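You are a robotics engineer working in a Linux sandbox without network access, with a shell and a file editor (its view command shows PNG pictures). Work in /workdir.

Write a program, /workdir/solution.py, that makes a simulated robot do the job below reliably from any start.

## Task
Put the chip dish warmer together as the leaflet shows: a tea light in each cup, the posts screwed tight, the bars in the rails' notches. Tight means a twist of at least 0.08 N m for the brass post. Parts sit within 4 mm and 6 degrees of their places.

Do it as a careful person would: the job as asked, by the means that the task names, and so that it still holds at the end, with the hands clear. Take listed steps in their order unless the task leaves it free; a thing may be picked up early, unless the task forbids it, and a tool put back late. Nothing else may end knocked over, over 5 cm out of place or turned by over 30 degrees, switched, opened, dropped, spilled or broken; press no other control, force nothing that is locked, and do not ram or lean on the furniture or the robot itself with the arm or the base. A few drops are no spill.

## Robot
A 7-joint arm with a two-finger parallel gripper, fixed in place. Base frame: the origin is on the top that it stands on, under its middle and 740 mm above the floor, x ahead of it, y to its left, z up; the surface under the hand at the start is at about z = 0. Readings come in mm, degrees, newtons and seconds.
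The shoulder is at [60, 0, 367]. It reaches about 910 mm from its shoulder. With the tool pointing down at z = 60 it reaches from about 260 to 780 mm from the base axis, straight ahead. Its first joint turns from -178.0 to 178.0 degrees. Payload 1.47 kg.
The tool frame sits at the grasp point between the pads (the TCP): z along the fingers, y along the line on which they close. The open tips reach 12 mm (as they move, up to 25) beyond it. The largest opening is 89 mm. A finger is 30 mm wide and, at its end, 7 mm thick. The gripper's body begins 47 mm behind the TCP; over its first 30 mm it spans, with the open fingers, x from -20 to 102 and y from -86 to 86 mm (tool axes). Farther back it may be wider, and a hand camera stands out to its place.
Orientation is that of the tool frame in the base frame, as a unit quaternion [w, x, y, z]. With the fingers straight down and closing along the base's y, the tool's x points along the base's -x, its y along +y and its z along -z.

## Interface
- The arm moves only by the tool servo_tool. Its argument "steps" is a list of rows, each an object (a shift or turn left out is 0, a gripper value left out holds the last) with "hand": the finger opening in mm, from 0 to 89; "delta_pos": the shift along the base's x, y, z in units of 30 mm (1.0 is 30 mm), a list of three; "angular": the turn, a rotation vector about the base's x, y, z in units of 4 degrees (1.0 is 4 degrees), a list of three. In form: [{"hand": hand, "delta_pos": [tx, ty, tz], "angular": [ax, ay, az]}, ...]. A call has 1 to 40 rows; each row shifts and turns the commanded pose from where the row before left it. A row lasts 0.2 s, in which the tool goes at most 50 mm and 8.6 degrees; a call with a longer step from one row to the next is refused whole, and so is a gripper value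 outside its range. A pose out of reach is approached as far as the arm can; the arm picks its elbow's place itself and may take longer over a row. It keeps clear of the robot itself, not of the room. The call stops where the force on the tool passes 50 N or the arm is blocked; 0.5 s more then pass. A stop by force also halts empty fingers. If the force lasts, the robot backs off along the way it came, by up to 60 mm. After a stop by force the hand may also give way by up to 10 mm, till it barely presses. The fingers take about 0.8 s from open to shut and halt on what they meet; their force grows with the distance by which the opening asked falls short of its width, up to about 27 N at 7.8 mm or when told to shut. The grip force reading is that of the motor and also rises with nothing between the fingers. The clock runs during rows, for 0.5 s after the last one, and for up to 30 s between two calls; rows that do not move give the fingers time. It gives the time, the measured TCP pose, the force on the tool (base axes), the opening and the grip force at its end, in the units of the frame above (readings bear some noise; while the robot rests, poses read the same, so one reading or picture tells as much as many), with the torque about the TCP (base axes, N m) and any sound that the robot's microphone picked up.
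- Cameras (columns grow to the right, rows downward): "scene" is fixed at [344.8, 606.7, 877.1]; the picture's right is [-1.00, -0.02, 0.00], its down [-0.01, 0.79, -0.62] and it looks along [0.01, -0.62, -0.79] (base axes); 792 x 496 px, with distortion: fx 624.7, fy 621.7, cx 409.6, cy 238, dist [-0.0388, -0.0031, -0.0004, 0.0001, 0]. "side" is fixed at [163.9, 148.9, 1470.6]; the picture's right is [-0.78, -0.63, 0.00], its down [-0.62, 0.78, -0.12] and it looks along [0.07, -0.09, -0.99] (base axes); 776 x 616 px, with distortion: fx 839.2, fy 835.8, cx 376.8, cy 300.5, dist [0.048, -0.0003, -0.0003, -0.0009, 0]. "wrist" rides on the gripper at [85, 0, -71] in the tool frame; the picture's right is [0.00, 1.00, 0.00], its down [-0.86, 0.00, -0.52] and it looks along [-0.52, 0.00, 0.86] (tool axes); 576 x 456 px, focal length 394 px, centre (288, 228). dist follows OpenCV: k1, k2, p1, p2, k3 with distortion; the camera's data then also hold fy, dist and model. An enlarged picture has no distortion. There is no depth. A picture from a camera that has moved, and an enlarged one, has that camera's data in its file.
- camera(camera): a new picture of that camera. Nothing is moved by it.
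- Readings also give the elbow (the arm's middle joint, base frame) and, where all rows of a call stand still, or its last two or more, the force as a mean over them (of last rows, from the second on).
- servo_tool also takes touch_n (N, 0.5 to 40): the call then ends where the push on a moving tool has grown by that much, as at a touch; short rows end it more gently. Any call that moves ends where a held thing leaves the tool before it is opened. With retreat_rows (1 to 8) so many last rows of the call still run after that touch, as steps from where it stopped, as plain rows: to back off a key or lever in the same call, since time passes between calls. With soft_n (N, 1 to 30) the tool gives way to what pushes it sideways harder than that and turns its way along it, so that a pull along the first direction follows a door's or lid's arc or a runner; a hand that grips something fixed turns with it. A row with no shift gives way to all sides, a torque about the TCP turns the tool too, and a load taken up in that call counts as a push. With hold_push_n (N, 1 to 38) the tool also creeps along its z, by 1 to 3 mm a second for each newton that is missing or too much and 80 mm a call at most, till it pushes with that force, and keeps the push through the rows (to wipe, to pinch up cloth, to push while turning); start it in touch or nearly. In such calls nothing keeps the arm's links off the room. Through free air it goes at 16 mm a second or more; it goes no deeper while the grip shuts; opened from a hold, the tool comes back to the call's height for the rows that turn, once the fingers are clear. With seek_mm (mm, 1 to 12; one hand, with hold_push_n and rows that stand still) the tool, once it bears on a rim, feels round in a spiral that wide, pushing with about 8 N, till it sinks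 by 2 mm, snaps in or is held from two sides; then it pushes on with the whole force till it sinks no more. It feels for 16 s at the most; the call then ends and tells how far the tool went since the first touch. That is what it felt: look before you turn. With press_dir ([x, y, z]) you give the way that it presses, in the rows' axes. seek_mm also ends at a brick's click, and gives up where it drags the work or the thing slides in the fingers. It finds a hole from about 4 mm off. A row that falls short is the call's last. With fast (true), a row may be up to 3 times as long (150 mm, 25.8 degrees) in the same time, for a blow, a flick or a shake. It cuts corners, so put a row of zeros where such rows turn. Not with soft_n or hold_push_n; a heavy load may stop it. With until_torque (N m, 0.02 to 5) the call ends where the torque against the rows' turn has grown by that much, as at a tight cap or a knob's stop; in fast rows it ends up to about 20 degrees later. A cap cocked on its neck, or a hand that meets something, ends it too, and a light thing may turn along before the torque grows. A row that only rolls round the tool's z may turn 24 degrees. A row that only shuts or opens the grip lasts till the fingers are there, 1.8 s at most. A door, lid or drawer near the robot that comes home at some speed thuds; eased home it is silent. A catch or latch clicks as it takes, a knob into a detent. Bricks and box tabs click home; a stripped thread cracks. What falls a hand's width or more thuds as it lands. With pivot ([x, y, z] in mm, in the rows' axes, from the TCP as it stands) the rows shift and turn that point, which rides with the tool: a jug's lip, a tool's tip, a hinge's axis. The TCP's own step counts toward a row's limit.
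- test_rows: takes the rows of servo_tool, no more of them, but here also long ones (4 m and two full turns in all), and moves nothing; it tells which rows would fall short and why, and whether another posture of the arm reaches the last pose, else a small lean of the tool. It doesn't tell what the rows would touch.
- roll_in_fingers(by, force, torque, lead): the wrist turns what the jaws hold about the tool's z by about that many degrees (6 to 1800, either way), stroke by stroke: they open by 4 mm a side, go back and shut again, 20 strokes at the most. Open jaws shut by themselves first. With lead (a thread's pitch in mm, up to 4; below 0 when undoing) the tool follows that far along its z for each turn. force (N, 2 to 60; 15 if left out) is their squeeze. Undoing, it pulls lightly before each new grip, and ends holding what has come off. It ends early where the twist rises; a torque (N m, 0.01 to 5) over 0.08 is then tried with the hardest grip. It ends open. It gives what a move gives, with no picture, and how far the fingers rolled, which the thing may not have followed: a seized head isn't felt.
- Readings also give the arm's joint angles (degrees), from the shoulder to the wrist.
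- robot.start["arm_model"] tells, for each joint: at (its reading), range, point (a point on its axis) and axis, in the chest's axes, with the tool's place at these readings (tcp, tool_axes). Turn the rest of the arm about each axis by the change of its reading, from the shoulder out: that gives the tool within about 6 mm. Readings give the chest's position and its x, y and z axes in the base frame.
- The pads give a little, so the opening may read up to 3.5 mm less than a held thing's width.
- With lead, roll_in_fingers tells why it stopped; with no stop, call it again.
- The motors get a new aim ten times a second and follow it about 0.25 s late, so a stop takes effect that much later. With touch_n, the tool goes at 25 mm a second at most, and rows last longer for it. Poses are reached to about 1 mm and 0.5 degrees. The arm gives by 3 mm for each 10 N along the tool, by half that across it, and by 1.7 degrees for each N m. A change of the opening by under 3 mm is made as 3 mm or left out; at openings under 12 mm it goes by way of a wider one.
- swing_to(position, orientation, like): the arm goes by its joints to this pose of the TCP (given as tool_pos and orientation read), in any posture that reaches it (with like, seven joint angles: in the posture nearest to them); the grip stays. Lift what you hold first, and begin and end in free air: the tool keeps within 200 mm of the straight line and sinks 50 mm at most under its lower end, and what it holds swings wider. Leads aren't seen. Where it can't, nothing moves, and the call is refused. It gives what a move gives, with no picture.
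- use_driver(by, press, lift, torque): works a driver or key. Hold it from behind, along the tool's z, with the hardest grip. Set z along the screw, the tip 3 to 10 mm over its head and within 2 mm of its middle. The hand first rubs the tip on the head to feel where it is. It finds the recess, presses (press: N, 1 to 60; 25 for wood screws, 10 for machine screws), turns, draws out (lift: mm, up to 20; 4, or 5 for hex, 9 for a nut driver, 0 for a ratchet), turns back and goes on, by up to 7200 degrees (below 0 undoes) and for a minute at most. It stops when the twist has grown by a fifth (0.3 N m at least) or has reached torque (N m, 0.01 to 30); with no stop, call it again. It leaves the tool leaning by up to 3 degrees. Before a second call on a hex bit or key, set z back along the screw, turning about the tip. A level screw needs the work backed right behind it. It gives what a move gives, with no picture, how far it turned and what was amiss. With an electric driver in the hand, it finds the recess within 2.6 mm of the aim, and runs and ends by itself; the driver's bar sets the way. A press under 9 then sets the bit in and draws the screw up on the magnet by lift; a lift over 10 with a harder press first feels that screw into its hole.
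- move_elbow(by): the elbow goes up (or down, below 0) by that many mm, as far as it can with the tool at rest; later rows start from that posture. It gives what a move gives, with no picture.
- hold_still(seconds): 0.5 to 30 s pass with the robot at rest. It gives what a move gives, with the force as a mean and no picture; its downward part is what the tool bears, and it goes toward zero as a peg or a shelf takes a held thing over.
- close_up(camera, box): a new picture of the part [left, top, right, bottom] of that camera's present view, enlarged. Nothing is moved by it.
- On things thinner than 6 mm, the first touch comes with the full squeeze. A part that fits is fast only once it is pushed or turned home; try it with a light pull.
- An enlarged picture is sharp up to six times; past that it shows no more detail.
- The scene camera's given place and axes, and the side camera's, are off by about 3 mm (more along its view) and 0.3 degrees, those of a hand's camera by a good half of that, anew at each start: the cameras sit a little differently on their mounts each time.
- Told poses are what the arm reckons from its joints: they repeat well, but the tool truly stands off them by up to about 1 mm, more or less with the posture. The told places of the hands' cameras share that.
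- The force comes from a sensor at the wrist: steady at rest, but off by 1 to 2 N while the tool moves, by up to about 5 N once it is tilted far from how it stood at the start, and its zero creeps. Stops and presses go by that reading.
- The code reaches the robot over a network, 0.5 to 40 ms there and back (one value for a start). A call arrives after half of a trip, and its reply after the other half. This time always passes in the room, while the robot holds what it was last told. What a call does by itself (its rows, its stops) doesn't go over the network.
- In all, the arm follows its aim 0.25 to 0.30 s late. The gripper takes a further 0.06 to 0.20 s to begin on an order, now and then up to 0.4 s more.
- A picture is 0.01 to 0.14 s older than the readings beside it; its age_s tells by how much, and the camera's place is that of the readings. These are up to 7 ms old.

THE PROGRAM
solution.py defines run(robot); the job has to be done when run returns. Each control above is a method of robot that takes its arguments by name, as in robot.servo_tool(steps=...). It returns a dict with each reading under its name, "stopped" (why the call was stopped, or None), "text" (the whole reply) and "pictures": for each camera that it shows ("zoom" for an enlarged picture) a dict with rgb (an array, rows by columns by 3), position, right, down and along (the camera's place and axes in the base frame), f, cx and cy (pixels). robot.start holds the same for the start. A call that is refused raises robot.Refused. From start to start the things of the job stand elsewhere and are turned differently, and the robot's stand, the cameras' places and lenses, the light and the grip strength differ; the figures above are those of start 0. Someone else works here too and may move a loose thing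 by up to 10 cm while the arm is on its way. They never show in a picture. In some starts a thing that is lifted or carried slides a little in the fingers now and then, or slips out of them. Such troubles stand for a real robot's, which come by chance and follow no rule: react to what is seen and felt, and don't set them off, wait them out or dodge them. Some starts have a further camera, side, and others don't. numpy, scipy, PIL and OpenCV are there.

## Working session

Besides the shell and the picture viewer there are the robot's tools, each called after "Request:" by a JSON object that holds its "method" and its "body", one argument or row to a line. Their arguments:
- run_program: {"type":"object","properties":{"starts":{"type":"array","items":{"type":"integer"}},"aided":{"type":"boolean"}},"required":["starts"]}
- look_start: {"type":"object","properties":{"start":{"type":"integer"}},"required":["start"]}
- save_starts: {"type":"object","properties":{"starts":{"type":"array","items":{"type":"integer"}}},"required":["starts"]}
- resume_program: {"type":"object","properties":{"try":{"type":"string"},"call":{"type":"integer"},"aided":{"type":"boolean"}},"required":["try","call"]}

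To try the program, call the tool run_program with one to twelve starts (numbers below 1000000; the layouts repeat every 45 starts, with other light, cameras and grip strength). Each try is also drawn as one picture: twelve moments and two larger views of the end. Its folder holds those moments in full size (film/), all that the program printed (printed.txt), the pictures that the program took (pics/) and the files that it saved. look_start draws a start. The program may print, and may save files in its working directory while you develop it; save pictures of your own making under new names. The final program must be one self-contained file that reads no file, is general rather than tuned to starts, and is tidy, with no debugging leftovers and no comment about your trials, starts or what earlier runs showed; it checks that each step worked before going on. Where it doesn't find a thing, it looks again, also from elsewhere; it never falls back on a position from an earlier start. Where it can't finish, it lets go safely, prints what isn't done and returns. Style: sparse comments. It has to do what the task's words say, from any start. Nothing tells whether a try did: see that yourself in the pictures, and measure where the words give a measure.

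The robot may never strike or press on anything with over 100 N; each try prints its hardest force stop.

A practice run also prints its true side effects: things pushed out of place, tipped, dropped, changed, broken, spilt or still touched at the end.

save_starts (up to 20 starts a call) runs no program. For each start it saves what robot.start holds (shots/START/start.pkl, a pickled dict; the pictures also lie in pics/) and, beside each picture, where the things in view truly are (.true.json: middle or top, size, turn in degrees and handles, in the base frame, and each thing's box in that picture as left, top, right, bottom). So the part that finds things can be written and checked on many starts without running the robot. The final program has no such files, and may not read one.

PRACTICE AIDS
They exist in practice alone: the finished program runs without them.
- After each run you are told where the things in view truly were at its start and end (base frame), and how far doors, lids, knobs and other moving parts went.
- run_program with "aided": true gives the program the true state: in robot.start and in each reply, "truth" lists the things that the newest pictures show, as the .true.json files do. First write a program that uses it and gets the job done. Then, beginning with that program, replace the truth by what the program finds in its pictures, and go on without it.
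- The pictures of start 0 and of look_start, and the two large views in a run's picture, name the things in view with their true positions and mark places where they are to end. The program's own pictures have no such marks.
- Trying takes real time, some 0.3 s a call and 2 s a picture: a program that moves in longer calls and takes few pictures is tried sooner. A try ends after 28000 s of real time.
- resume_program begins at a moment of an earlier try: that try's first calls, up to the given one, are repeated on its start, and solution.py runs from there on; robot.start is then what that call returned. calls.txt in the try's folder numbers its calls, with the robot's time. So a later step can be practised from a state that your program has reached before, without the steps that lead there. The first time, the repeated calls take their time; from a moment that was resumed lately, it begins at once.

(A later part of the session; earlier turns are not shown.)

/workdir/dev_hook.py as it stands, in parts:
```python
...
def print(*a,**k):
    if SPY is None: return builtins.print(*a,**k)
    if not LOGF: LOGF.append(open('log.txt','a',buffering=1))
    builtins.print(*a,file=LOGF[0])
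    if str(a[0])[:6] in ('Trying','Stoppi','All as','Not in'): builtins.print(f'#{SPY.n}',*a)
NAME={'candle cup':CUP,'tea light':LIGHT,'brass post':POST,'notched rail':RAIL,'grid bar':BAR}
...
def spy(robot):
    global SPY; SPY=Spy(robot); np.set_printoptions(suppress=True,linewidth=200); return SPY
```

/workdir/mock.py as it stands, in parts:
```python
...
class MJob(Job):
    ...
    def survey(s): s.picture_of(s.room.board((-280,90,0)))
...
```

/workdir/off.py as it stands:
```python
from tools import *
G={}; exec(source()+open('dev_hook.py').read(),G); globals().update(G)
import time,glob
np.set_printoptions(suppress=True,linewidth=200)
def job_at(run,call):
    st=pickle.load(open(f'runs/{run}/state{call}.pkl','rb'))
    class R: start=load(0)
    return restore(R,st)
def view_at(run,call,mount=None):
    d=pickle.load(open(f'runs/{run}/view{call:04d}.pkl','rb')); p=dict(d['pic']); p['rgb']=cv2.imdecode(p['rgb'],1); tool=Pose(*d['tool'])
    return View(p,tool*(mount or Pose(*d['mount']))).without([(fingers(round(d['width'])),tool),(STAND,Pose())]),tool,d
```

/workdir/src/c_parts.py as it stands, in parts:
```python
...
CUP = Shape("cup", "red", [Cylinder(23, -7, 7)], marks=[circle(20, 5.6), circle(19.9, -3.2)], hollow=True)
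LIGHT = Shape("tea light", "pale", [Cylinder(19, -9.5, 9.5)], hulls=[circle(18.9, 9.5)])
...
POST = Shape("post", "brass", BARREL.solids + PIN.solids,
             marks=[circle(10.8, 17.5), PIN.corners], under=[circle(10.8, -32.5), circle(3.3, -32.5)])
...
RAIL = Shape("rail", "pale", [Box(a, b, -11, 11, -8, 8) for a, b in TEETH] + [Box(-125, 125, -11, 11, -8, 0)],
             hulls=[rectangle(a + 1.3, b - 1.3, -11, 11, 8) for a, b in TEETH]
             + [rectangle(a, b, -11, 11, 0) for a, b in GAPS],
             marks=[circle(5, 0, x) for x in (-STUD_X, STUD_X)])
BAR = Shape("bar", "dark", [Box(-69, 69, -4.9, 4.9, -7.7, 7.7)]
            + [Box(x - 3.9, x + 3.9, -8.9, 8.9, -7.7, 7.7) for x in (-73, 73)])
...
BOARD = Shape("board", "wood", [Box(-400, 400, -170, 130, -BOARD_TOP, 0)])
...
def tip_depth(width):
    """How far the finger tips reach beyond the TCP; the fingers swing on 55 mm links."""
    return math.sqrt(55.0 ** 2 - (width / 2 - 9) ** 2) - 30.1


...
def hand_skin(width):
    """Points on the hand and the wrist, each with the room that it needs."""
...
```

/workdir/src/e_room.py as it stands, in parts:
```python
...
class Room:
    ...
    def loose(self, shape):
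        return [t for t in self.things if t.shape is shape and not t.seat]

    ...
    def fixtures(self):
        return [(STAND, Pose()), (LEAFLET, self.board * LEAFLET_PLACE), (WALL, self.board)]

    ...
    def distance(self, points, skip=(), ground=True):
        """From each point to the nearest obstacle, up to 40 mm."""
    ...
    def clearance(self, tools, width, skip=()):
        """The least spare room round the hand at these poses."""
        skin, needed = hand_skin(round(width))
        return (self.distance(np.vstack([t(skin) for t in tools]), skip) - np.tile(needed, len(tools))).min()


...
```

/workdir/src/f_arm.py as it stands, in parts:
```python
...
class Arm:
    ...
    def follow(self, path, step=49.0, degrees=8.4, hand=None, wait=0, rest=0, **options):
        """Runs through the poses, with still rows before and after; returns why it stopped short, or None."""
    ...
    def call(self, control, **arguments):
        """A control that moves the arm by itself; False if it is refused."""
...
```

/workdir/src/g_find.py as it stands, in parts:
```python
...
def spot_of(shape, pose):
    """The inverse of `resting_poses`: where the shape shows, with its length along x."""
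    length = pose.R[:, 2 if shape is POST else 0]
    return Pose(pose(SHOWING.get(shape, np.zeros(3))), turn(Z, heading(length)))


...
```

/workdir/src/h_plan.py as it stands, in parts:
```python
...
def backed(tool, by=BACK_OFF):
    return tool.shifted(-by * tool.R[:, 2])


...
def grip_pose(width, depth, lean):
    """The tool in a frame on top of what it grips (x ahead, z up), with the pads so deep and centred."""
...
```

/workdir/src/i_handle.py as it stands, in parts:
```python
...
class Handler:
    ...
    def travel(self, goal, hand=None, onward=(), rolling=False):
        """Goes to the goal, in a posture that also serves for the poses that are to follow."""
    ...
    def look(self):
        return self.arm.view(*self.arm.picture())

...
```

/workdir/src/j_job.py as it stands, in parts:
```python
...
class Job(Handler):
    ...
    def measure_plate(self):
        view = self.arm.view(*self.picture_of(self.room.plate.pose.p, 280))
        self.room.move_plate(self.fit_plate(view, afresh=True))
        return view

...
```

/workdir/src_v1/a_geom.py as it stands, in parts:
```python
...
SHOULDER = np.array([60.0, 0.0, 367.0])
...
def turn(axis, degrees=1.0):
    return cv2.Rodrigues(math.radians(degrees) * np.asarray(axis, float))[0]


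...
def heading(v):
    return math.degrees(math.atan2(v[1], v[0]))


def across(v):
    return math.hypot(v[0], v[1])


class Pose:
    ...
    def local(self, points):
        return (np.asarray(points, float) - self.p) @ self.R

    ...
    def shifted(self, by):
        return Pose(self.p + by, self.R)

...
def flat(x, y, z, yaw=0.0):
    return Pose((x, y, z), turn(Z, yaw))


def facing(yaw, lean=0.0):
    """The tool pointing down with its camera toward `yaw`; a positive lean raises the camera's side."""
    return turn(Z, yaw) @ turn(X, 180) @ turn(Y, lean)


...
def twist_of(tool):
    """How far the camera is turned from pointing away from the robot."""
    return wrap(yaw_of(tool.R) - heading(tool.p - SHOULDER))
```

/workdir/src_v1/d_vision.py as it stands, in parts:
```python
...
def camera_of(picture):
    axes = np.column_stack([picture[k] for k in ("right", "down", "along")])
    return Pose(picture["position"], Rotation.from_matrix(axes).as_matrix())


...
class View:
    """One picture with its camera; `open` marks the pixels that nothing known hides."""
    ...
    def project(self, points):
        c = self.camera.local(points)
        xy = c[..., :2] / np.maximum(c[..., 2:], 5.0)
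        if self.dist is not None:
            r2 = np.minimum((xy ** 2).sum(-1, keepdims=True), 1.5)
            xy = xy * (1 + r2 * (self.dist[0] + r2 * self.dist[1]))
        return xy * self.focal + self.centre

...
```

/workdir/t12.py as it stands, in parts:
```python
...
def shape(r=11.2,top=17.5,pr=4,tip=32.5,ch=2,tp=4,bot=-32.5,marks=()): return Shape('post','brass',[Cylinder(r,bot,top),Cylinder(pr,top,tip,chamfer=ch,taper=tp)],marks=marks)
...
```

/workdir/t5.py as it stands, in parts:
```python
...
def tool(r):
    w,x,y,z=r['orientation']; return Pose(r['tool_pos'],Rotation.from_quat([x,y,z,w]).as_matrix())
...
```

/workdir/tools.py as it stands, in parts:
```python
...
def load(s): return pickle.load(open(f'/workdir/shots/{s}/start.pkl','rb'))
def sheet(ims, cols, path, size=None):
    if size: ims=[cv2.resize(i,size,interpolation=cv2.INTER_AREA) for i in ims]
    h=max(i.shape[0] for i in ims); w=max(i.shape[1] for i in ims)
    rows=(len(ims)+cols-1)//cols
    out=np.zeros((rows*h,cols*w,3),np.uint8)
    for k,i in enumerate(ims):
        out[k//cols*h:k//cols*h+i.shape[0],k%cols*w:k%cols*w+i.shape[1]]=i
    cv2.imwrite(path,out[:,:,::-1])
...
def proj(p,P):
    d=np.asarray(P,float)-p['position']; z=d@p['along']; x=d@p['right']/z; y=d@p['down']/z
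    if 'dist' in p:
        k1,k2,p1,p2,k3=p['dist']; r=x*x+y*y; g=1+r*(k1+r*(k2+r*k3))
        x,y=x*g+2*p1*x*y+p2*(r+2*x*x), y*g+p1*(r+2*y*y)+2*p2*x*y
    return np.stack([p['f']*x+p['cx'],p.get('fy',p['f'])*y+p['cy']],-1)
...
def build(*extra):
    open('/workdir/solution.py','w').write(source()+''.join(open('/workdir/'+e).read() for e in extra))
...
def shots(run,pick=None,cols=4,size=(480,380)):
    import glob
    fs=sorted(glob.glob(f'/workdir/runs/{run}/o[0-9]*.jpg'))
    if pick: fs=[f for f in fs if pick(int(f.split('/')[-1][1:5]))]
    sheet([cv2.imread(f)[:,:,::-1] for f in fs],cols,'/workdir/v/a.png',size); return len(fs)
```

View /workdir/v/a.png

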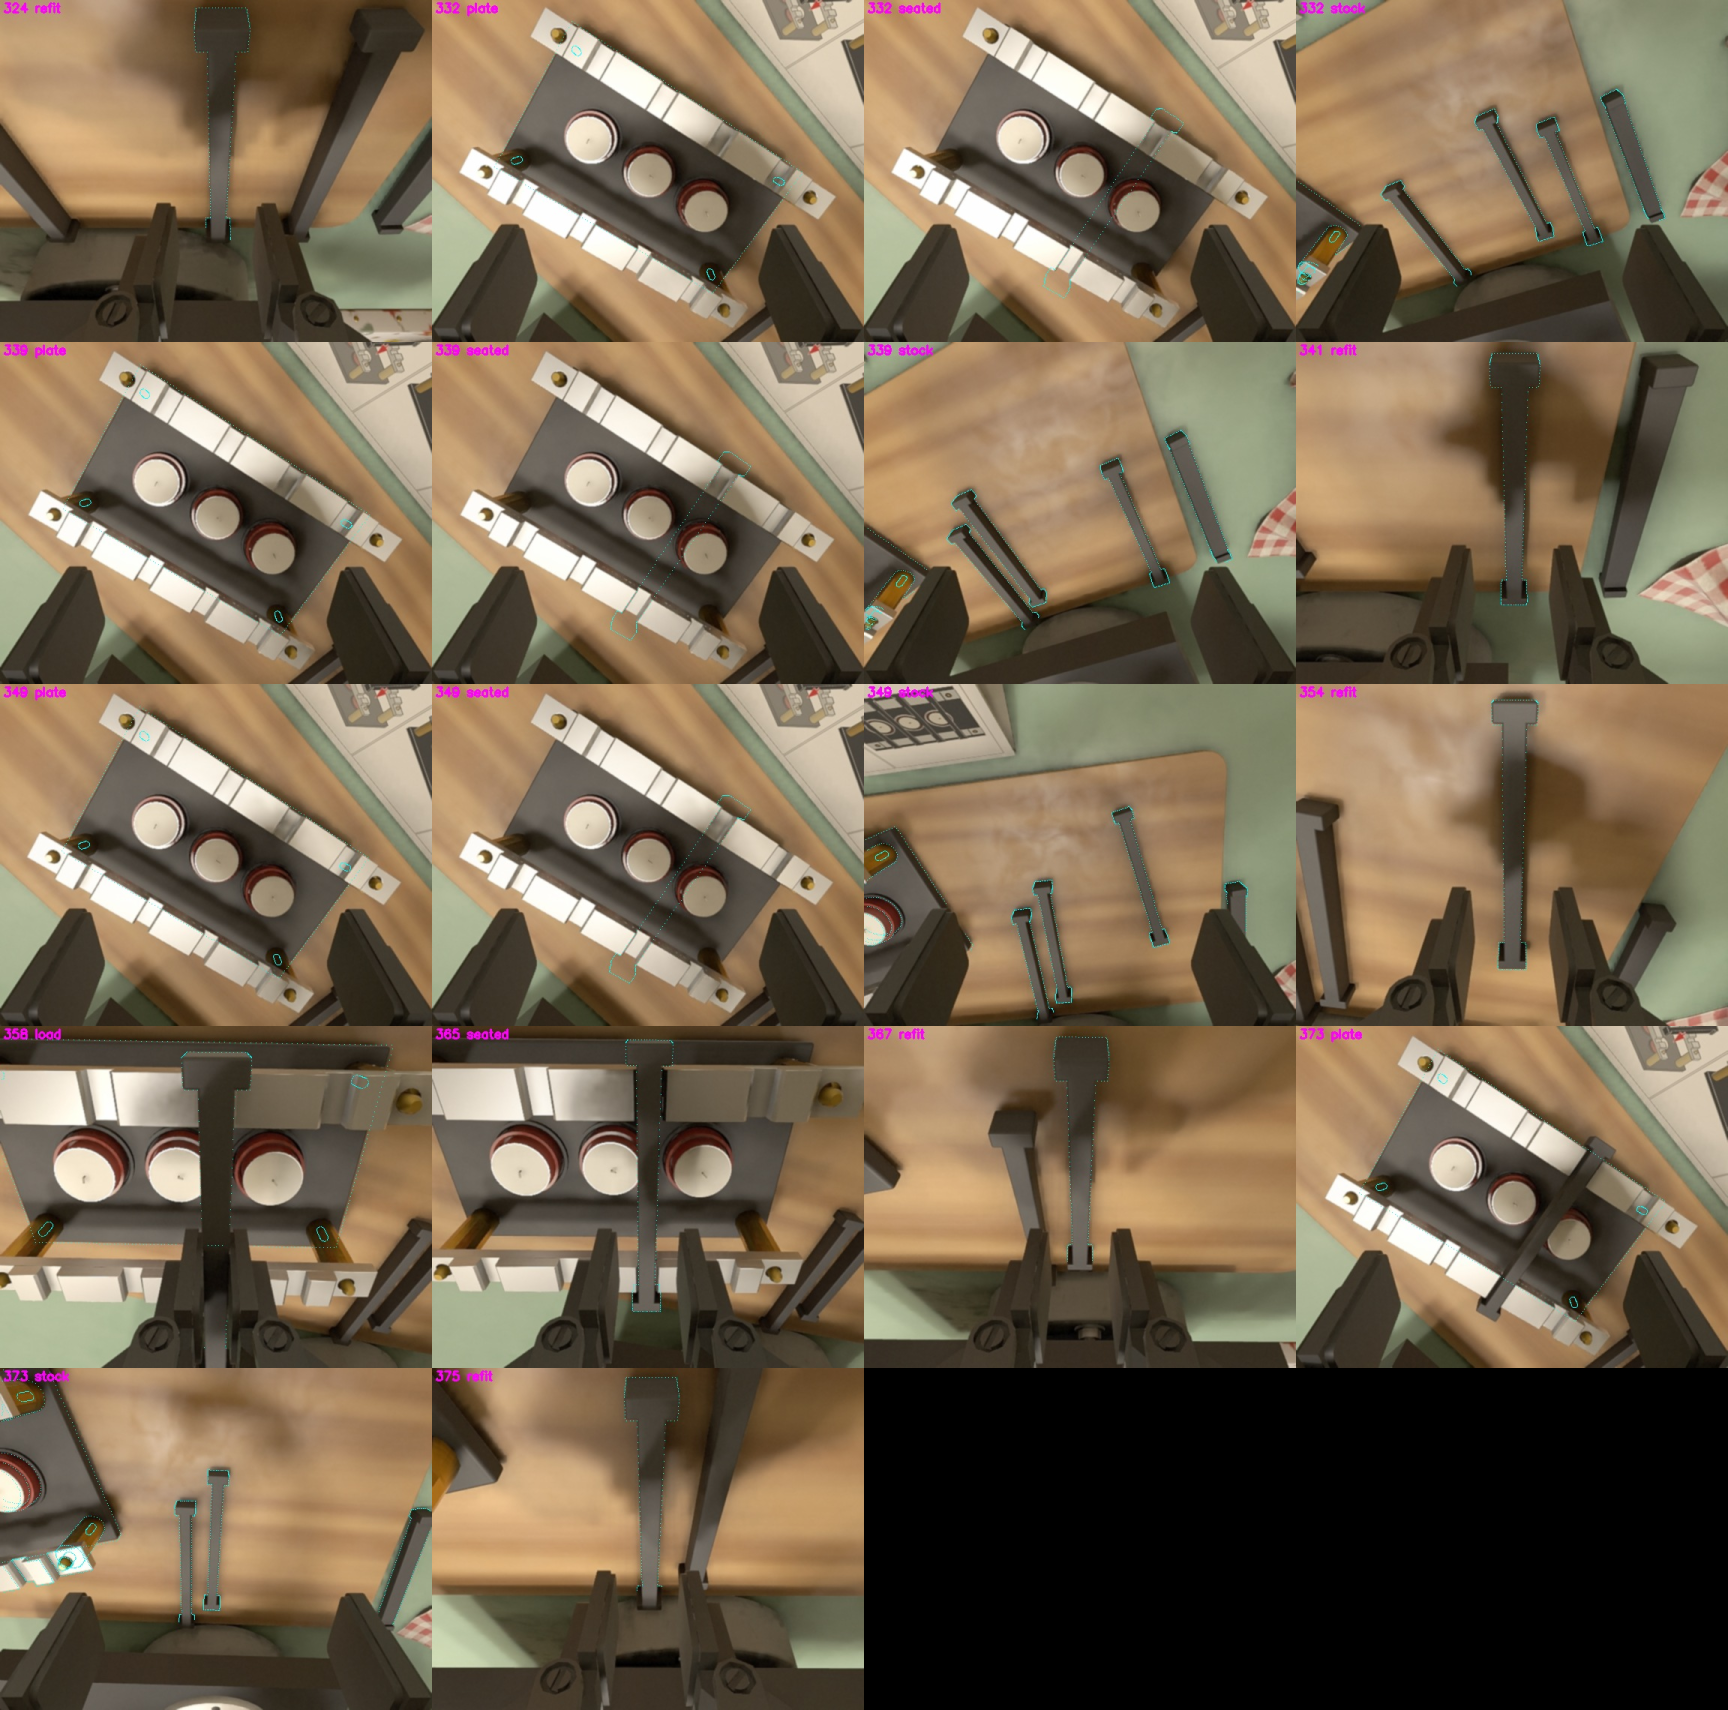

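```bash
cd /workdir && cat > t29.py <<'E'
from off import *
for run,st,vw,sh in (('046_start98',365,367,BAR),('046_start98',373,375,BAR),('046_start98',381,383,BAR),('046_start98',389,391,BAR),('046_start58',310,312,RAIL),('046_start58',318,320,RAIL)):
    try: job=job_at(run,st); v,tool,d=view_at(run,vw)
    except Exception as e: print(run,st,e); continue
    room=job.room
    t=min(room.loose(sh),key=lambda t:across(t.pose.p-tool.p))
    end=tool.shifted(45*tool.R[:,2]); w=d['width']
    print(run,vw,'w',w,'tool',end.p.round(1),'lean',round(math.degrees(math.asin(tool.R[2,0]))),'local',t.pose.local(end.p).round(1),'clear',room.clearance([end],w,[t]).round(1))
    sk,n=hand_skin(round(w)); P=end(sk)
    for name,(s,p) in [(x.shape.name,(x.shape,x.pose)) for x in room.things+[room.plate]]+[('fix',f) for f in room.fixtures()+[(BOARD,room.board)]]:
        dd=s.distance(p.local(P)); 
        if dd.min()<15: print('   ',name,p.p.round(1),dd.min().round(1),'at tool pt',sk[dd.argmin()].round(1))
    print('   truth',[(x['centre'],x['name']) for x in d['truth'] if NAME.get(x['name']) is sh])
E
python3 t29.py; grep -B3 -A22 "rail is not where" runs/046_start58/log.txt | cut -c1-200
```

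```text
046_start98 367 w 24.4 tool [238.7   6.5  41.4] lean -20 local [-3.8  0.7 23.7] clear 1.7
    bar [204.8  35.2  18.7] 2.7 at tool pt [ 15.  -25.    7.8]
    bar [234.8   7.2  17.7] 6.4 at tool pt [-15.  -12.   24.8]
    fix [249.4 219.7  10. ] 2.9 at tool pt [15.  19.5 24.8]
   truth [([205.0, 35.0, 18.0], 'grid bar'), ([202.0, -200.0, 9.0], 'grid bar'), ([235.0, 7.0, 18.0], 'grid bar'), ([293.0, 215.0, 90.0], 'grid bar')]
046_start98 375 w 25.2 tool [208.6  35.5  42.5] lean -20 local [-3.8 -0.3 23.8] clear 1.2
    bar [204.8  35.2  18.7] 7.3 at tool pt [15.  12.5 13.5]
    rail [232.  224.9  83.4] 8.2 at tool pt [ 20.  -63.  -51.3]
    bar [235.    6.6  17.8] 3.7 at tool pt [-15.   20.   24.8]
    fix [249.4 219.7  10. ] 4.1 at tool pt [ 15.  -20.   24.8]
   truth [([205.0, 35.0, 18.0], 'grid bar'), ([202.0, -200.0, 9.0], 'grid bar'), ([235.0, 7.0, 18.0], 'grid bar'), ([293.0, 215.0, 90.0], 'grid bar')]
046_start98 383 w 24.9 tool [237.9   6.4  41. ] lean -20 local [-3.3 -0.3 23.2] clear 1.5
    bar [205.1  34.3  17.8] 2.8 at tool pt [ 15.  -20.   24.8]
    bar [234.6   6.1  17.8] 7.1 at tool pt [15.  12.5 24.8]
    fix [249.4 219.7  10. ] 2.5 at tool pt [15.  20.  24.8]
   truth [([205.0, 35.0, 18.0], 'grid bar'), ([202.0, -200.0, 9.0], 'grid bar'), ([235.0, 7.0, 18.0], 'grid bar'), ([293.0, 215.0, 90.0], 'grid bar')]
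046_start98 391 w 25.2 tool [208.9  34.2  42.2] lean -20 local [-3.9  0.1 24.4] clear 1.2
    bar [205.1  34.3  17.8] 7.4 at tool pt [15.  12.5 24.8]
    rail [231.8 225.1  83.5] 8.7 at tool pt [ 20.  -63.  -51.3]
    bar [235.    6.8  17.8] 2.2 at tool pt [-15.   20.   24.8]
    fix [249.4 219.7  10. ] 3.6 at tool pt [15.  20.  24.8]
   truth [([205.0, 35.0, 18.0], 'grid bar'), ([202.0, -200.0, 9.0], 'grid bar'), ([235.0, 7.0, 18.0], 'grid bar'), ([293.0, 215.0, 90.0], 'grid bar')]
046_start58 312 w 30.8 tool [ 134.6 -360.4   38.1] lean 0 local [-0.7  0.7 20.3] clear 1.4
    rail [ 167.  -379.8   17.9] 2.4 at tool pt [ 15.  -23.   24.5]
    rail [ 135.6 -360.4   17.8] 3.7 at tool pt [-15.  -15.5  24.5]
    fix [260.8 -93.3  10. ] 3.5 at tool pt [ 15.  -23.   24.5]
   truth [([168.0, -380.0, 18.0], 'notched rail'), ([136.0, -360.0, 18.0], 'notched rail')]
046_start58 320 w 30.8 tool [ 166.5 -380.2   38.1] lean 0 local [-0.7  0.  20.2] clear 0.4
    rail [ 167.  -379.8   17.9] 4.4 at tool pt [-15.  -15.5  13.2]
    rail [ 136.3 -360.3   17.8] 1.4 at tool pt [15.  23.  13.2]
    fix [260.8 -93.3  10. ] 3.5 at tool pt [-15.   23.   24.5]
   truth [([168.0, -380.0, 18.0], 'notched rail'), ([136.0, -360.0, 18.0], 'notched rail')]
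  #301 screwed True -185:-0.02 240:-0.01 -239:-0.02 240:0.00 -240:-0.01 240:-0.01 -240:-0.02 240:-0.01 -240:-0.03 240:-0.11!J-12 6:0.06 6:0.11 6:0.22 60:-0.02 [  14.  -77. -101.  168.  -98.   75.   65
  #303 seated post True 0.43 f0.83 [1.  0.6 1.1] [ 0.2  0.3 -0.2] e[-0.1 -1.3 -0.8] tilt 0/0
-- #303 t=626 insert
Trying again: the rail is not where it was.
  #310 plate [ 0.7  0.3 -0.1] -0.09 s0.49 f0.98
  stock [('bar', -21, -309, 18), ('bar', 19, -269, 18), ('bar', 99, -190, 17), ('rai', 167, -380, 18), ('rai', 136, -360, 18), ('bar', 59, -230, 18)]
-- #310 t=636 recover
  #312 refit rail e[ 0.5 -0.1 -0. ] tilt 0/0 s0.44 f0.65 
Trying again: stopped in row 10: the force on the tool changed by as much as was asked; the commanded pose now lies on the row's line, as far along as the tool got.
  #318 plate [-0.4  0.3  0. ] 0.06 s0.47 f0.98
  stock [('bar', -21, -309, 18), ('bar', 19, -269, 18), ('bar', 99, -190, 17), ('rai', 167, -380, 18), ('bar', 59, -230, 18), ('rai', 136, -360, 18)]
-- #318 t=653 recover
  #320 refit rail e[-0.   1.1 -0.2] tilt 0/0 s0.46 f0.66 
Trying again: stopped in row 10: the force on the tool changed by as much as was asked; the commanded pose now lies on the row's line, as far along as the tool got.
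  #326 plate [0.8 0.6 0. ] -0.02 s0.47 f0.98
  stock [('bar', -21, -309, 18), ('bar', 19, -269, 18), ('bar', 99, -190, 17), ('bar', 59, -230, 18), ('rai', 136, -360, 18), ('rai', 168, -380, 18)]
-- #326 t=670 recover
  #328 refit rail e[ 0.8  0.7 -0. ] tilt 0/0 s0.41 f0.41 
  #330 picked rail at [ 137. -359.   18.] lean -30 twist -56 w 22.0 Fz -1.6
  #332 load rail shift [0.  0.1 0. ] [-0. -0. -0.] e[-0.1  1.2 -0.5] tilt 0/0 w 22.0 s0.22 f0.12
  #332 plate [1.5 1.2 0. ] 0.04 s0.67 f0.97
  #334 above 0.6 F [ 0.2 -1.  -0.7] J [  51.  -48. -108.  153.  -38.   32.   96.]
  #336 seated rail True 0.43 f0.52 [-0.3 -0.4  0.7] [0.1 0.  0.1] e[-0.5  1.2 -0.4] tilt 0/0
-- #336 t=693 insert
  #338 refit rail e[-1.1  0.1  0.2] tilt 0/0 s0.41 f0.48 
  #340 picked rail at [ 167. -380.   18.] lean -30 twist -60 w 22.0 Fz -2.3
```

```bash
cd /workdir && sed -n 22,40p runs/046_start63/calls.txt | tr '\n' ';'; python3 -c "
from tools import *; print(shots('046_start63',lambda n: 18<n<42,3,(576,456)))"; cat dev_g.py | head -40
```

```text
22 66.4 s servo_tool;23 68.2 s servo_tool;24 68.2 s camera;25 70.9 s servo_tool;26 72.0 s servo_tool;27 74.6 s servo_tool;28 76.6 s servo_tool;29 79.8 s servo_tool;30 79.8 s camera;31 83.8 s servo_tool;32 83.8 s camera;33 86.4 s servo_tool;34 87.8 s servo_tool;35 91.1 s servo_tool;36 91.9 s servo_tool;37 92.7 s servo_tool;38 93.4 s servo_tool;39 95.8 s servo_tool;40 99.3 s servo_tool;5
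def run(robot):
    np.set_printoptions(suppress=True,linewidth=200)
    robot.start=dict(robot.start,**ARM0,pictures={'wrist':dict(position=[0,0,0],right=X,down=Y,along=Z)})
    arm=Arm(robot); L=arm.linkage
    def tests(label):
        out=unit((arm.aim.p-SHOULDER)*[1,1,0]); res=[]
        for n,d in (('up',Z),('out',out),('upout',unit(Z+out)),('in',-out),('left',np.cross(Z,out)),('right',-np.cross(Z,out))):
            r=robot.test_rows(steps=arm.rows(in_steps(arm.aim,[arm.aim.shifted(d*45)],49)))
            res.append(n+':'+('short' if 'short by' in r['text'] else 'ok'))
        print(label,arm.joints.round(),arm.tool.p.round(),arm.reply['elbow'],L.unease(arm.joints[None]).round(1),*res)
    tests('stuck')
    print(arm.call('move_elbow',by=100),arm.reply['text'][:200]); tests('elbow+100')
    print(arm.follow([arm.aim.at_height(320)]))
    for q in ([73,54,-2,143,75,-56,19],[122,71,-37,149,58,-17,60]):
        _,_,p,R=L.place(np.array([q],float)); print(q,p.round(),R[0].round(2).tolist())
    goal=Pose(p[0],R[0]); q=np.array([q],float)
    for pose in in_steps(goal,[goal.shifted(-40*Z+0*X)],10): q2=L.toward(q,pose)
    print(arm.swing(goal,q[0])); tests('near mast')
    print(arm.follow([backed(arm.aim)],step=15)); print(arm.follow([arm.aim.shifted(100*Z)])); tests('after rise')
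    print(arm.call('move_elbow',by=100),arm.reply['text'][:200]); tests('elbow+100')
    print(arm.follow([arm.aim.at_height(320)])); tests('end')
```

View /workdir/v/a.png

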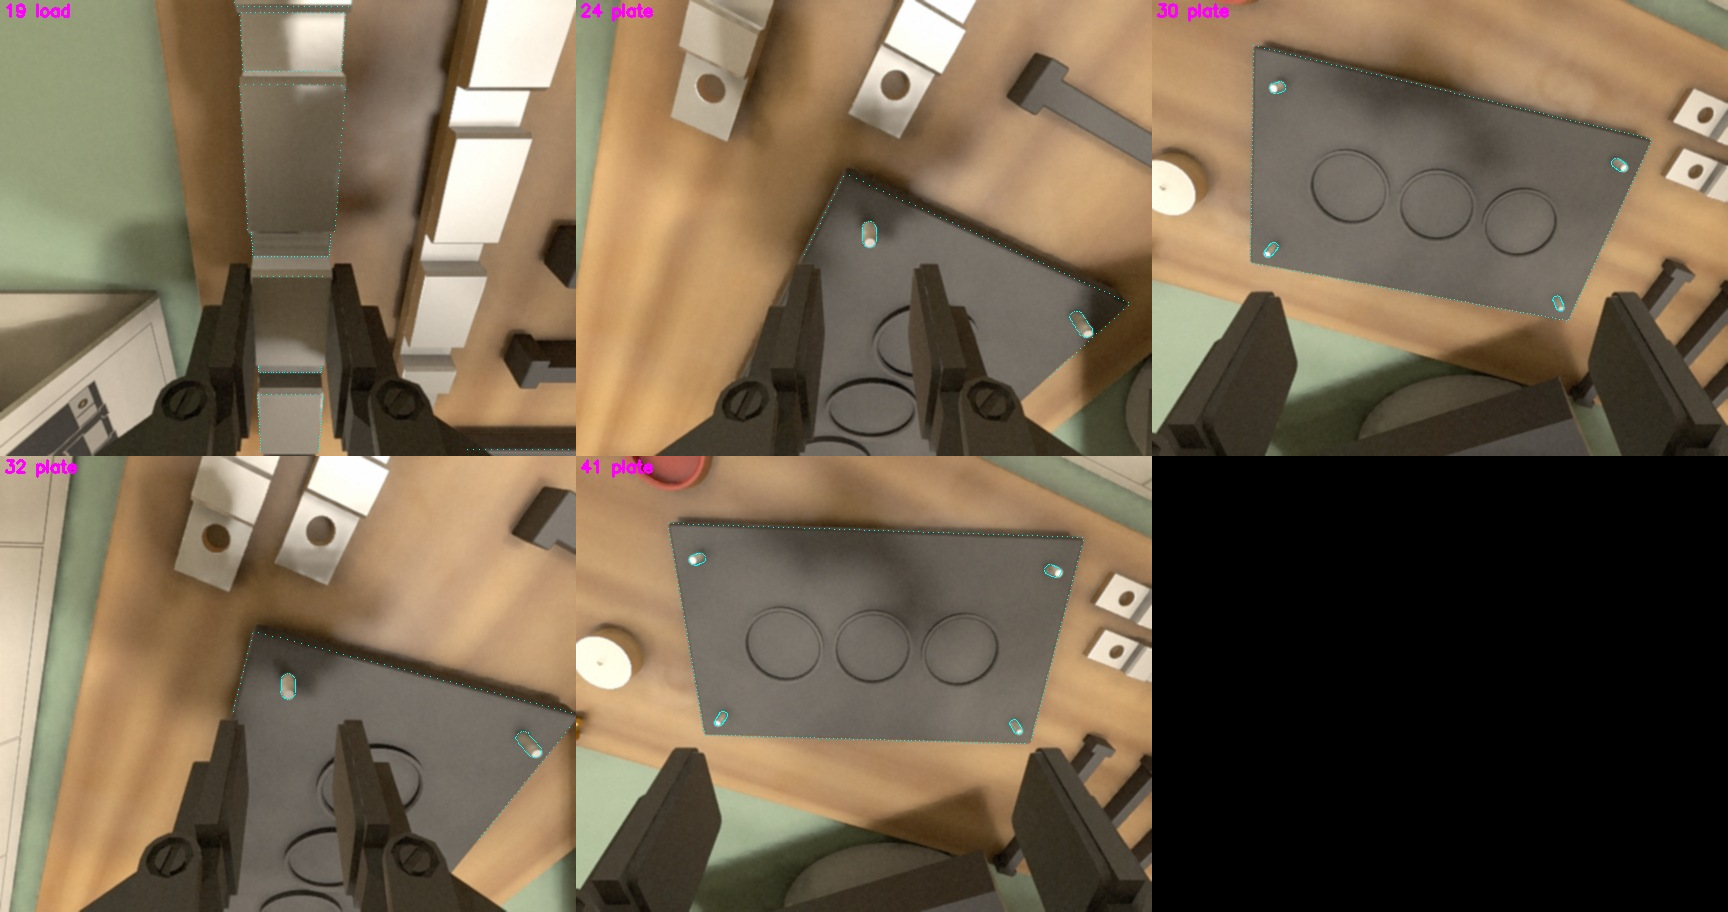

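```bash
cd /workdir && cat > dev_h.py <<'E'
def run(robot):
    job=Job(spy(robot)); job.survey(); arm,room=job.arm,job.room; P=builtins.print
    job.measure_plate(); pl=room.plate.pose
    for lean,gaps in ((0,(5,3.5,2.5,1.5,0.5)),(-20,(3,1.5))):
      for g in gaps:
        w=25
        fr=pl*flat(-20,-75-g-7.5-w/2,0,180)
        tool=fr*grip_pose(w,11,lean)
        if abs(twist_of(tool))>120: fr=pl*flat(-20,-75-g-7.5-w/2,0,0); tool=fr*grip_pose(w,11,lean)
        job.travel(backed(tool),w,[tool]); w0=arm.width
        st=arm.follow([backed(tool,20),tool],step=3,hand=w,touch_n=4)
        P('lean',lean,'gap',g,'w',w0,arm.width,'stop',bool(st),'tool rel',tool.local(arm.tool.p).round(1),arm.force)
        arm.follow([backed(tool)],step=15)
    def truthof(t):
        job.look(); T=[x for x in SPY.truth if NAME.get(x['name']) is t.shape]; x=min(T,key=lambda x:np.linalg.norm(x['centre']-t.pose.p)); return x['centre'],x['tilt'],x.get('yaw',x.get('turn'))
    for shape,ang,push in ((RAIL,90,5),(BAR,90,5),(BAR,0,5),(POST,0,5),(POST,90,5),(LIGHT,0,5),(CUP,0,5)):
        t=min(room.loose(shape),key=lambda t:abs(across(t.pose.p-SHOULDER)-330))
        spot=spot_of(shape,t.pose); top=t.pose(shape.corners)[:,2].max()
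        ang0=heading(spot.R[:,0]); w=0 if shape is not CUP else 35
        tool=min((Pose((*spot.p[:2],top+tip_depth(w)),facing(ang0+k)) for k in (0,180)),key=strain)
        job.travel(backed(tool),w,[tool]); a=truthof(t)
        st=arm.follow([backed(tool,8),backed(tool,-4)],step=4,touch_n=3); z0=arm.tool.p[2]-tool.p[2]
        way=turn(Z,ang0+ang)@X*25
        if room.distance(t.pose.shifted(-way)(shape.skin),[t],False).min()>room.distance(t.pose.shifted(way)(shape.skin),[t],False).min(): way=-way
        st2=arm.follow([arm.aim.shifted(way)],step=3,wait=2,hold_push_n=push); F=arm.force; e=arm.tool.p-tool.p
        arm.aim=arm.tool; arm.follow([backed(arm.aim)],step=15,rest=1); b=truthof(t)
        P(shape.name,ang,'touch at',round(z0,1),'way',way.round(),'tool went',e.round(1),'F',F,'thing went',np.subtract(b[0],a[0]),a[1:],b[1:],st2 and st2[:80])
        t.pose=t.pose.shifted(np.subtract(b[0],a[0]))
E
python3 -c "
from tools import *; build('dev_hook.py','dev_h.py')"
```

```text
(no output)
```

Request:
{"method": "run_program", "body": {
  "starts": [0],
  "aided": true
}}

```text
start 0: the program ran to its end; ended at 184 s after 90 calls; force stops 0; side effects: none; picture: runs/047_start0/film.png
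truly, at the start (base frame, mm): candle cup middle [620.0, 124.0, 15.0], turned -32.0 degrees; tea light middle [545.0, 203.0, 16.0], turned 112.0 degrees; candle cup middle [513.0, 55.0, 17.0], turned -83.0 degrees; tea light middle [436.0, 100.0, 20.0], turned 110.0 degrees; candle cup middle [442.0, -94.0, 17.0], turned -171.0 degrees; tea light middle [611.0, 24.0, 20.0], turned -27.0 degrees; notched rail middle [168.0, -380.0, 18.0], turned -135.0 degrees; notched rail middle [122.0, -334.0, 18.0], turned -135.0 degrees; grid bar middle [99.0, -191.0, 18.0], turned -135.0 degrees; grid bar middle [59.0, -231.0, 18.0], turned -135.0 degrees; grid bar middle [20.0, -270.0, 18.0], turned -135.0 degrees; grid bar middle [-20.0, -310.0, 18.0], turned -135.0 degrees; brass post middle [442.0, 193.0, 21.0], turned -131.0 degrees; brass post middle [308.0, 181.0, 11.0], turned 149.0 degrees; brass post middle [350.0, 230.0, 11.0], turned 156.0 degrees; brass post middle [346.0, 114.0, 21.0], turned 80.0 degrees
truly, at the end (base frame, mm): candle cup middle [620.0, 124.0, 15.0], turned -32.0 degrees; tea light middle [545.0, 203.0, 16.0], turned 111.0 degrees; candle cup middle [513.0, 55.0, 17.0], turned -83.0 degrees; tea light middle [446.0, 111.0, 20.0], turned 110.0 degrees; candle cup middle [458.0, -81.0, 17.0], turned -172.0 degrees; tea light middle [611.0, 24.0, 20.0], turned -27.0 degrees; notched rail middle [173.0, -385.0, 18.0], turned -135.0 degrees; notched rail middle [162.0, -364.0, 18.0], turned -135.0 degrees; grid bar middle [99.0, -191.0, 18.0], turned -135.0 degrees; grid bar middle [59.0, -231.0, 18.0], turned -135.0 degrees; grid bar middle [20.0, -270.0, 18.0], turned -135.0 degrees; grid bar middle [-45.0, -310.0, 18.0], turned -133.0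 degrees; brass post middle [441.0, 190.0, 21.0], turned -113.0 degrees; brass post middle [299.0, 187.0, 11.0], turned 149.0 degrees; brass post middle [350.0, 230.0, 11.0], turned 156.0 degrees; brass post middle [340.0, 121.0, 21.0], turned 69.0 degrees
lean 0 gap 5 w 24.8 24.8 stop True tool rel [ 0.   0.4 -4.2] [-0.2  0.5  1.1]
lean 0 gap 3.5 w 24.8 24.8 stop True tool rel [ 0.   0.3 -4.2] [0.  0.1 1.3]
lean 0 gap 2.5 w 24.8 24.8 stop True tool rel [ 0.6  0.6 -4.1] [0.1 0.  0.9]
lean 0 gap 1.5 w 24.8 24.8 stop True tool rel [ 0.2  0.3 -4.3] [-0.1  0.   1.1]
lean 0 gap 0.5 w 24.8 24.8 stop True tool rel [ 0.2 -0.1 -4.2] [-0.1  0.4  0.8]
lean -20 gap 3 w 24.8 24.8 stop False tool rel [ 0.1  0.1 -0.1] [-1.4 -0.8  0.6]
lean -20 gap 1.5 w 24.8 24.8 stop False tool rel [-0.2  0.2 -0.1] [-1.2 -0.3 -0.1]
rail 90 touch at -3.2 way [ 18. -18.   0.] tool went [ 17.5 -17.7 -16.2] F [-3.   2.5  5. ] thing went [ 40. -30.   0.] (0, -135.0) (0, -135.0) None
bar 90 touch at 0.6 way [-18. -18.   0.] tool went [-18.1 -17.8   0.5] F [0.3 0.9 3.8] thing went [-11. -12.   0.] (0, -135.0) (0, -133.0) None
bar 0 touch at 0.6 way [-18.  18.   0.] tool went [-16.3  16.1   0.6] F [ 1.9 -2.   5.1] thing went [-14.  12.   0.] (0, -133.0) (0, -133.0) None
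post 0 touch at -1.1 way [-23.   9.   0.] tool went [-21.4   8.9  -1.2] F [ 2.9 -1.7  6. ] thing went [-7.  5.  0.] (90, 70.0) (90, 69.0) None
post 90 touch at -0.7 way [-21.  13.  -0.] tool went [-23.7  14.   -5.3] F [0.2 0.1 0.1] thing went [-9.  6.  0.] (90, 149.0) (90, 149.0) None
tea light 0 touch at 0.1 way [18. 17.  0.] tool went [18.2 16.6  0.1] F [-2.2 -2.   6. ] thing went [10. 11.  0.] (0, 110.0) (0, 110.0) None
cup 0 touch at 0.5 way [18. 18.  0.] tool went [18.4 17.5  0.3] F [-1.6 -1.2  3.6] thing went [16. 13.  0.] (0, -171.0) (0, -172.0) None
```

```bash
cd /workdir; cat > dev_h.py <<'E'
def run(robot):
    job=Job(spy(robot)); arm=job.arm; P=builtins.print
    pic=robot.start['pictures']['scene']; cam=camera_of(pic); v=View(pic,cam); out=[]
    p=cam((0,0,330)); along=cam.R[:,2]
    z=cam.R[:,1]
    for name,x in (('x',along),('y',cam.R[:,0]),('y2',-cam.R[:,0]),('x2',-along)):
        R=np.column_stack([x,np.cross(z,x),z]); tool=Pose(p,R); a,b,c,d=Rotation.from_matrix(R).as_quat()
        if not arm.call('swing_to',position=list(p),orientation=[d,a,b,c]): P('refused',name); continue
        arm.follow([],hand=25,rest=4)
        u=v.project(arm.tool((0,0,-15)))
        r=robot.close_up(camera='scene',box=[int(u[0]-130),int(u[1]-100),int(u[0]+130),int(u[1]+100)])
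        out.append((name,arm.tool.p,arm.tool.R,arm.width,r['pictures']['zoom']))
    pickle.dump(out,open('prof.pkl','wb'))
E
python3 -c "
from tools import *; build('dev_hook.py','dev_h.py')"
```

```text
(no output)
```

Request:
{"method": "run_program", "body": {
  "starts": [0],
  "aided": true
}}

```text
start 0: the program ran to its end; ended at 25 s after 12 calls; force stops 0; side effects: none; picture: runs/048_start0/film.png
truly, at the start (base frame, mm): candle cup middle [620.0, 124.0, 15.0], turned -32.0 degrees; tea light middle [545.0, 203.0, 16.0], turned 112.0 degrees; candle cup middle [513.0, 55.0, 17.0], turned -83.0 degrees; tea light middle [436.0, 100.0, 20.0], turned 110.0 degrees; candle cup middle [442.0, -94.0, 17.0], turned -171.0 degrees; tea light middle [611.0, 24.0, 20.0], turned -27.0 degrees; notched rail middle [168.0, -380.0, 18.0], turned -135.0 degrees; notched rail middle [122.0, -334.0, 18.0], turned -135.0 degrees; grid bar middle [99.0, -191.0, 18.0], turned -135.0 degrees; grid bar middle [59.0, -231.0, 18.0], turned -135.0 degrees; grid bar middle [20.0, -270.0, 18.0], turned -135.0 degrees; grid bar middle [-20.0, -310.0, 18.0], turned -135.0 degrees; brass post middle [442.0, 193.0, 21.0], turned -131.0 degrees; brass post middle [308.0, 181.0, 11.0], turned 149.0 degrees; brass post middle [350.0, 230.0, 11.0], turned 156.0 degrees; brass post middle [346.0, 114.0, 21.0], turned 80.0 degrees
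truly, at the end (base frame, mm): candle cup middle [620.0, 124.0, 15.0], turned -32.0 degrees; tea light middle [545.0, 203.0, 16.0], turned 112.0 degrees; candle cup middle [513.0, 55.0, 17.0], turned -83.0 degrees; tea light middle [436.0, 100.0, 20.0], turned 110.0 degrees; candle cup middle [442.0, -94.0, 17.0], turned -171.0 degrees; tea light middle [611.0, 24.0, 20.0], turned -27.0 degrees; notched rail middle [168.0, -380.0, 18.0], turned -135.0 degrees; notched rail middle [122.0, -334.0, 18.0], turned -135.0 degrees; grid bar middle [99.0, -191.0, 18.0], turned -135.0 degrees; grid bar middle [59.0, -231.0, 18.0], turned -135.0 degrees; grid bar middle [20.0, -270.0, 18.0], turned -135.0 degrees; grid bar middle [-20.0, -310.0, 18.0], turned -135.0 degrees; brass post middle [442.0, 193.0, 21.0], turned -131.0 degrees; brass post middle [308.0, 181.0, 11.0], turned 149.0 degrees; brass post middle [350.0, 230.0, 11.0], turned 156.0 degrees; brass post middle [346.0, 114.0, 21.0], turned 80.0 degrees
```

```bash
cd /workdir && cat > t30.py <<'E'
from off import *
ims=[]
for name,p,R,w,pic in pickle.load(open('runs/048_start0/prof.pkl','rb')):
    if name in('y2','x2') and len(ims)>=2: continue
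    tool=Pose(p,R); res=0.15
    A,Zs=np.meshgrid(np.arange(-65,65,res),np.arange(-70,35,res))
    P=np.dstack([0*A,A,Zs]) if name[0]=='x' else np.dstack([A,0*A+(-20 if tool.local(pic['position'])[1]<0 else 20),Zs])
    uv=proj(pic,tool(P)).astype(np.float32)-.5
    im=cv2.remap((255*(pic['rgb']/255.)**.55).astype(np.uint8),uv[...,0],uv[...,1],cv2.INTER_CUBIC)
    for a in range(-60,61,10): cv2.line(im,(int((a+65)/res),680),(int((a+65)/res),700),(0,255,255),1); cv2.putText(im,str(a),(int((a+65)/res)-10,675),0,.45,(0,255,255),1)
    for z in range(-60,31,10): cv2.line(im,(0,int((z+70)/res)),(20,int((z+70)/res)),(0,255,255),1); cv2.putText(im,str(z),(22,int((z+70)/res)+4),0,.45,(0,255,255),1)
    ims.append(im); print(name,w,tip_depth(w))
sheet(ims,2,'v/a.png')
E
python3 t30.py
```

```text
x 24.8 24.794808497707685
y 24.8 24.794808497707685
```

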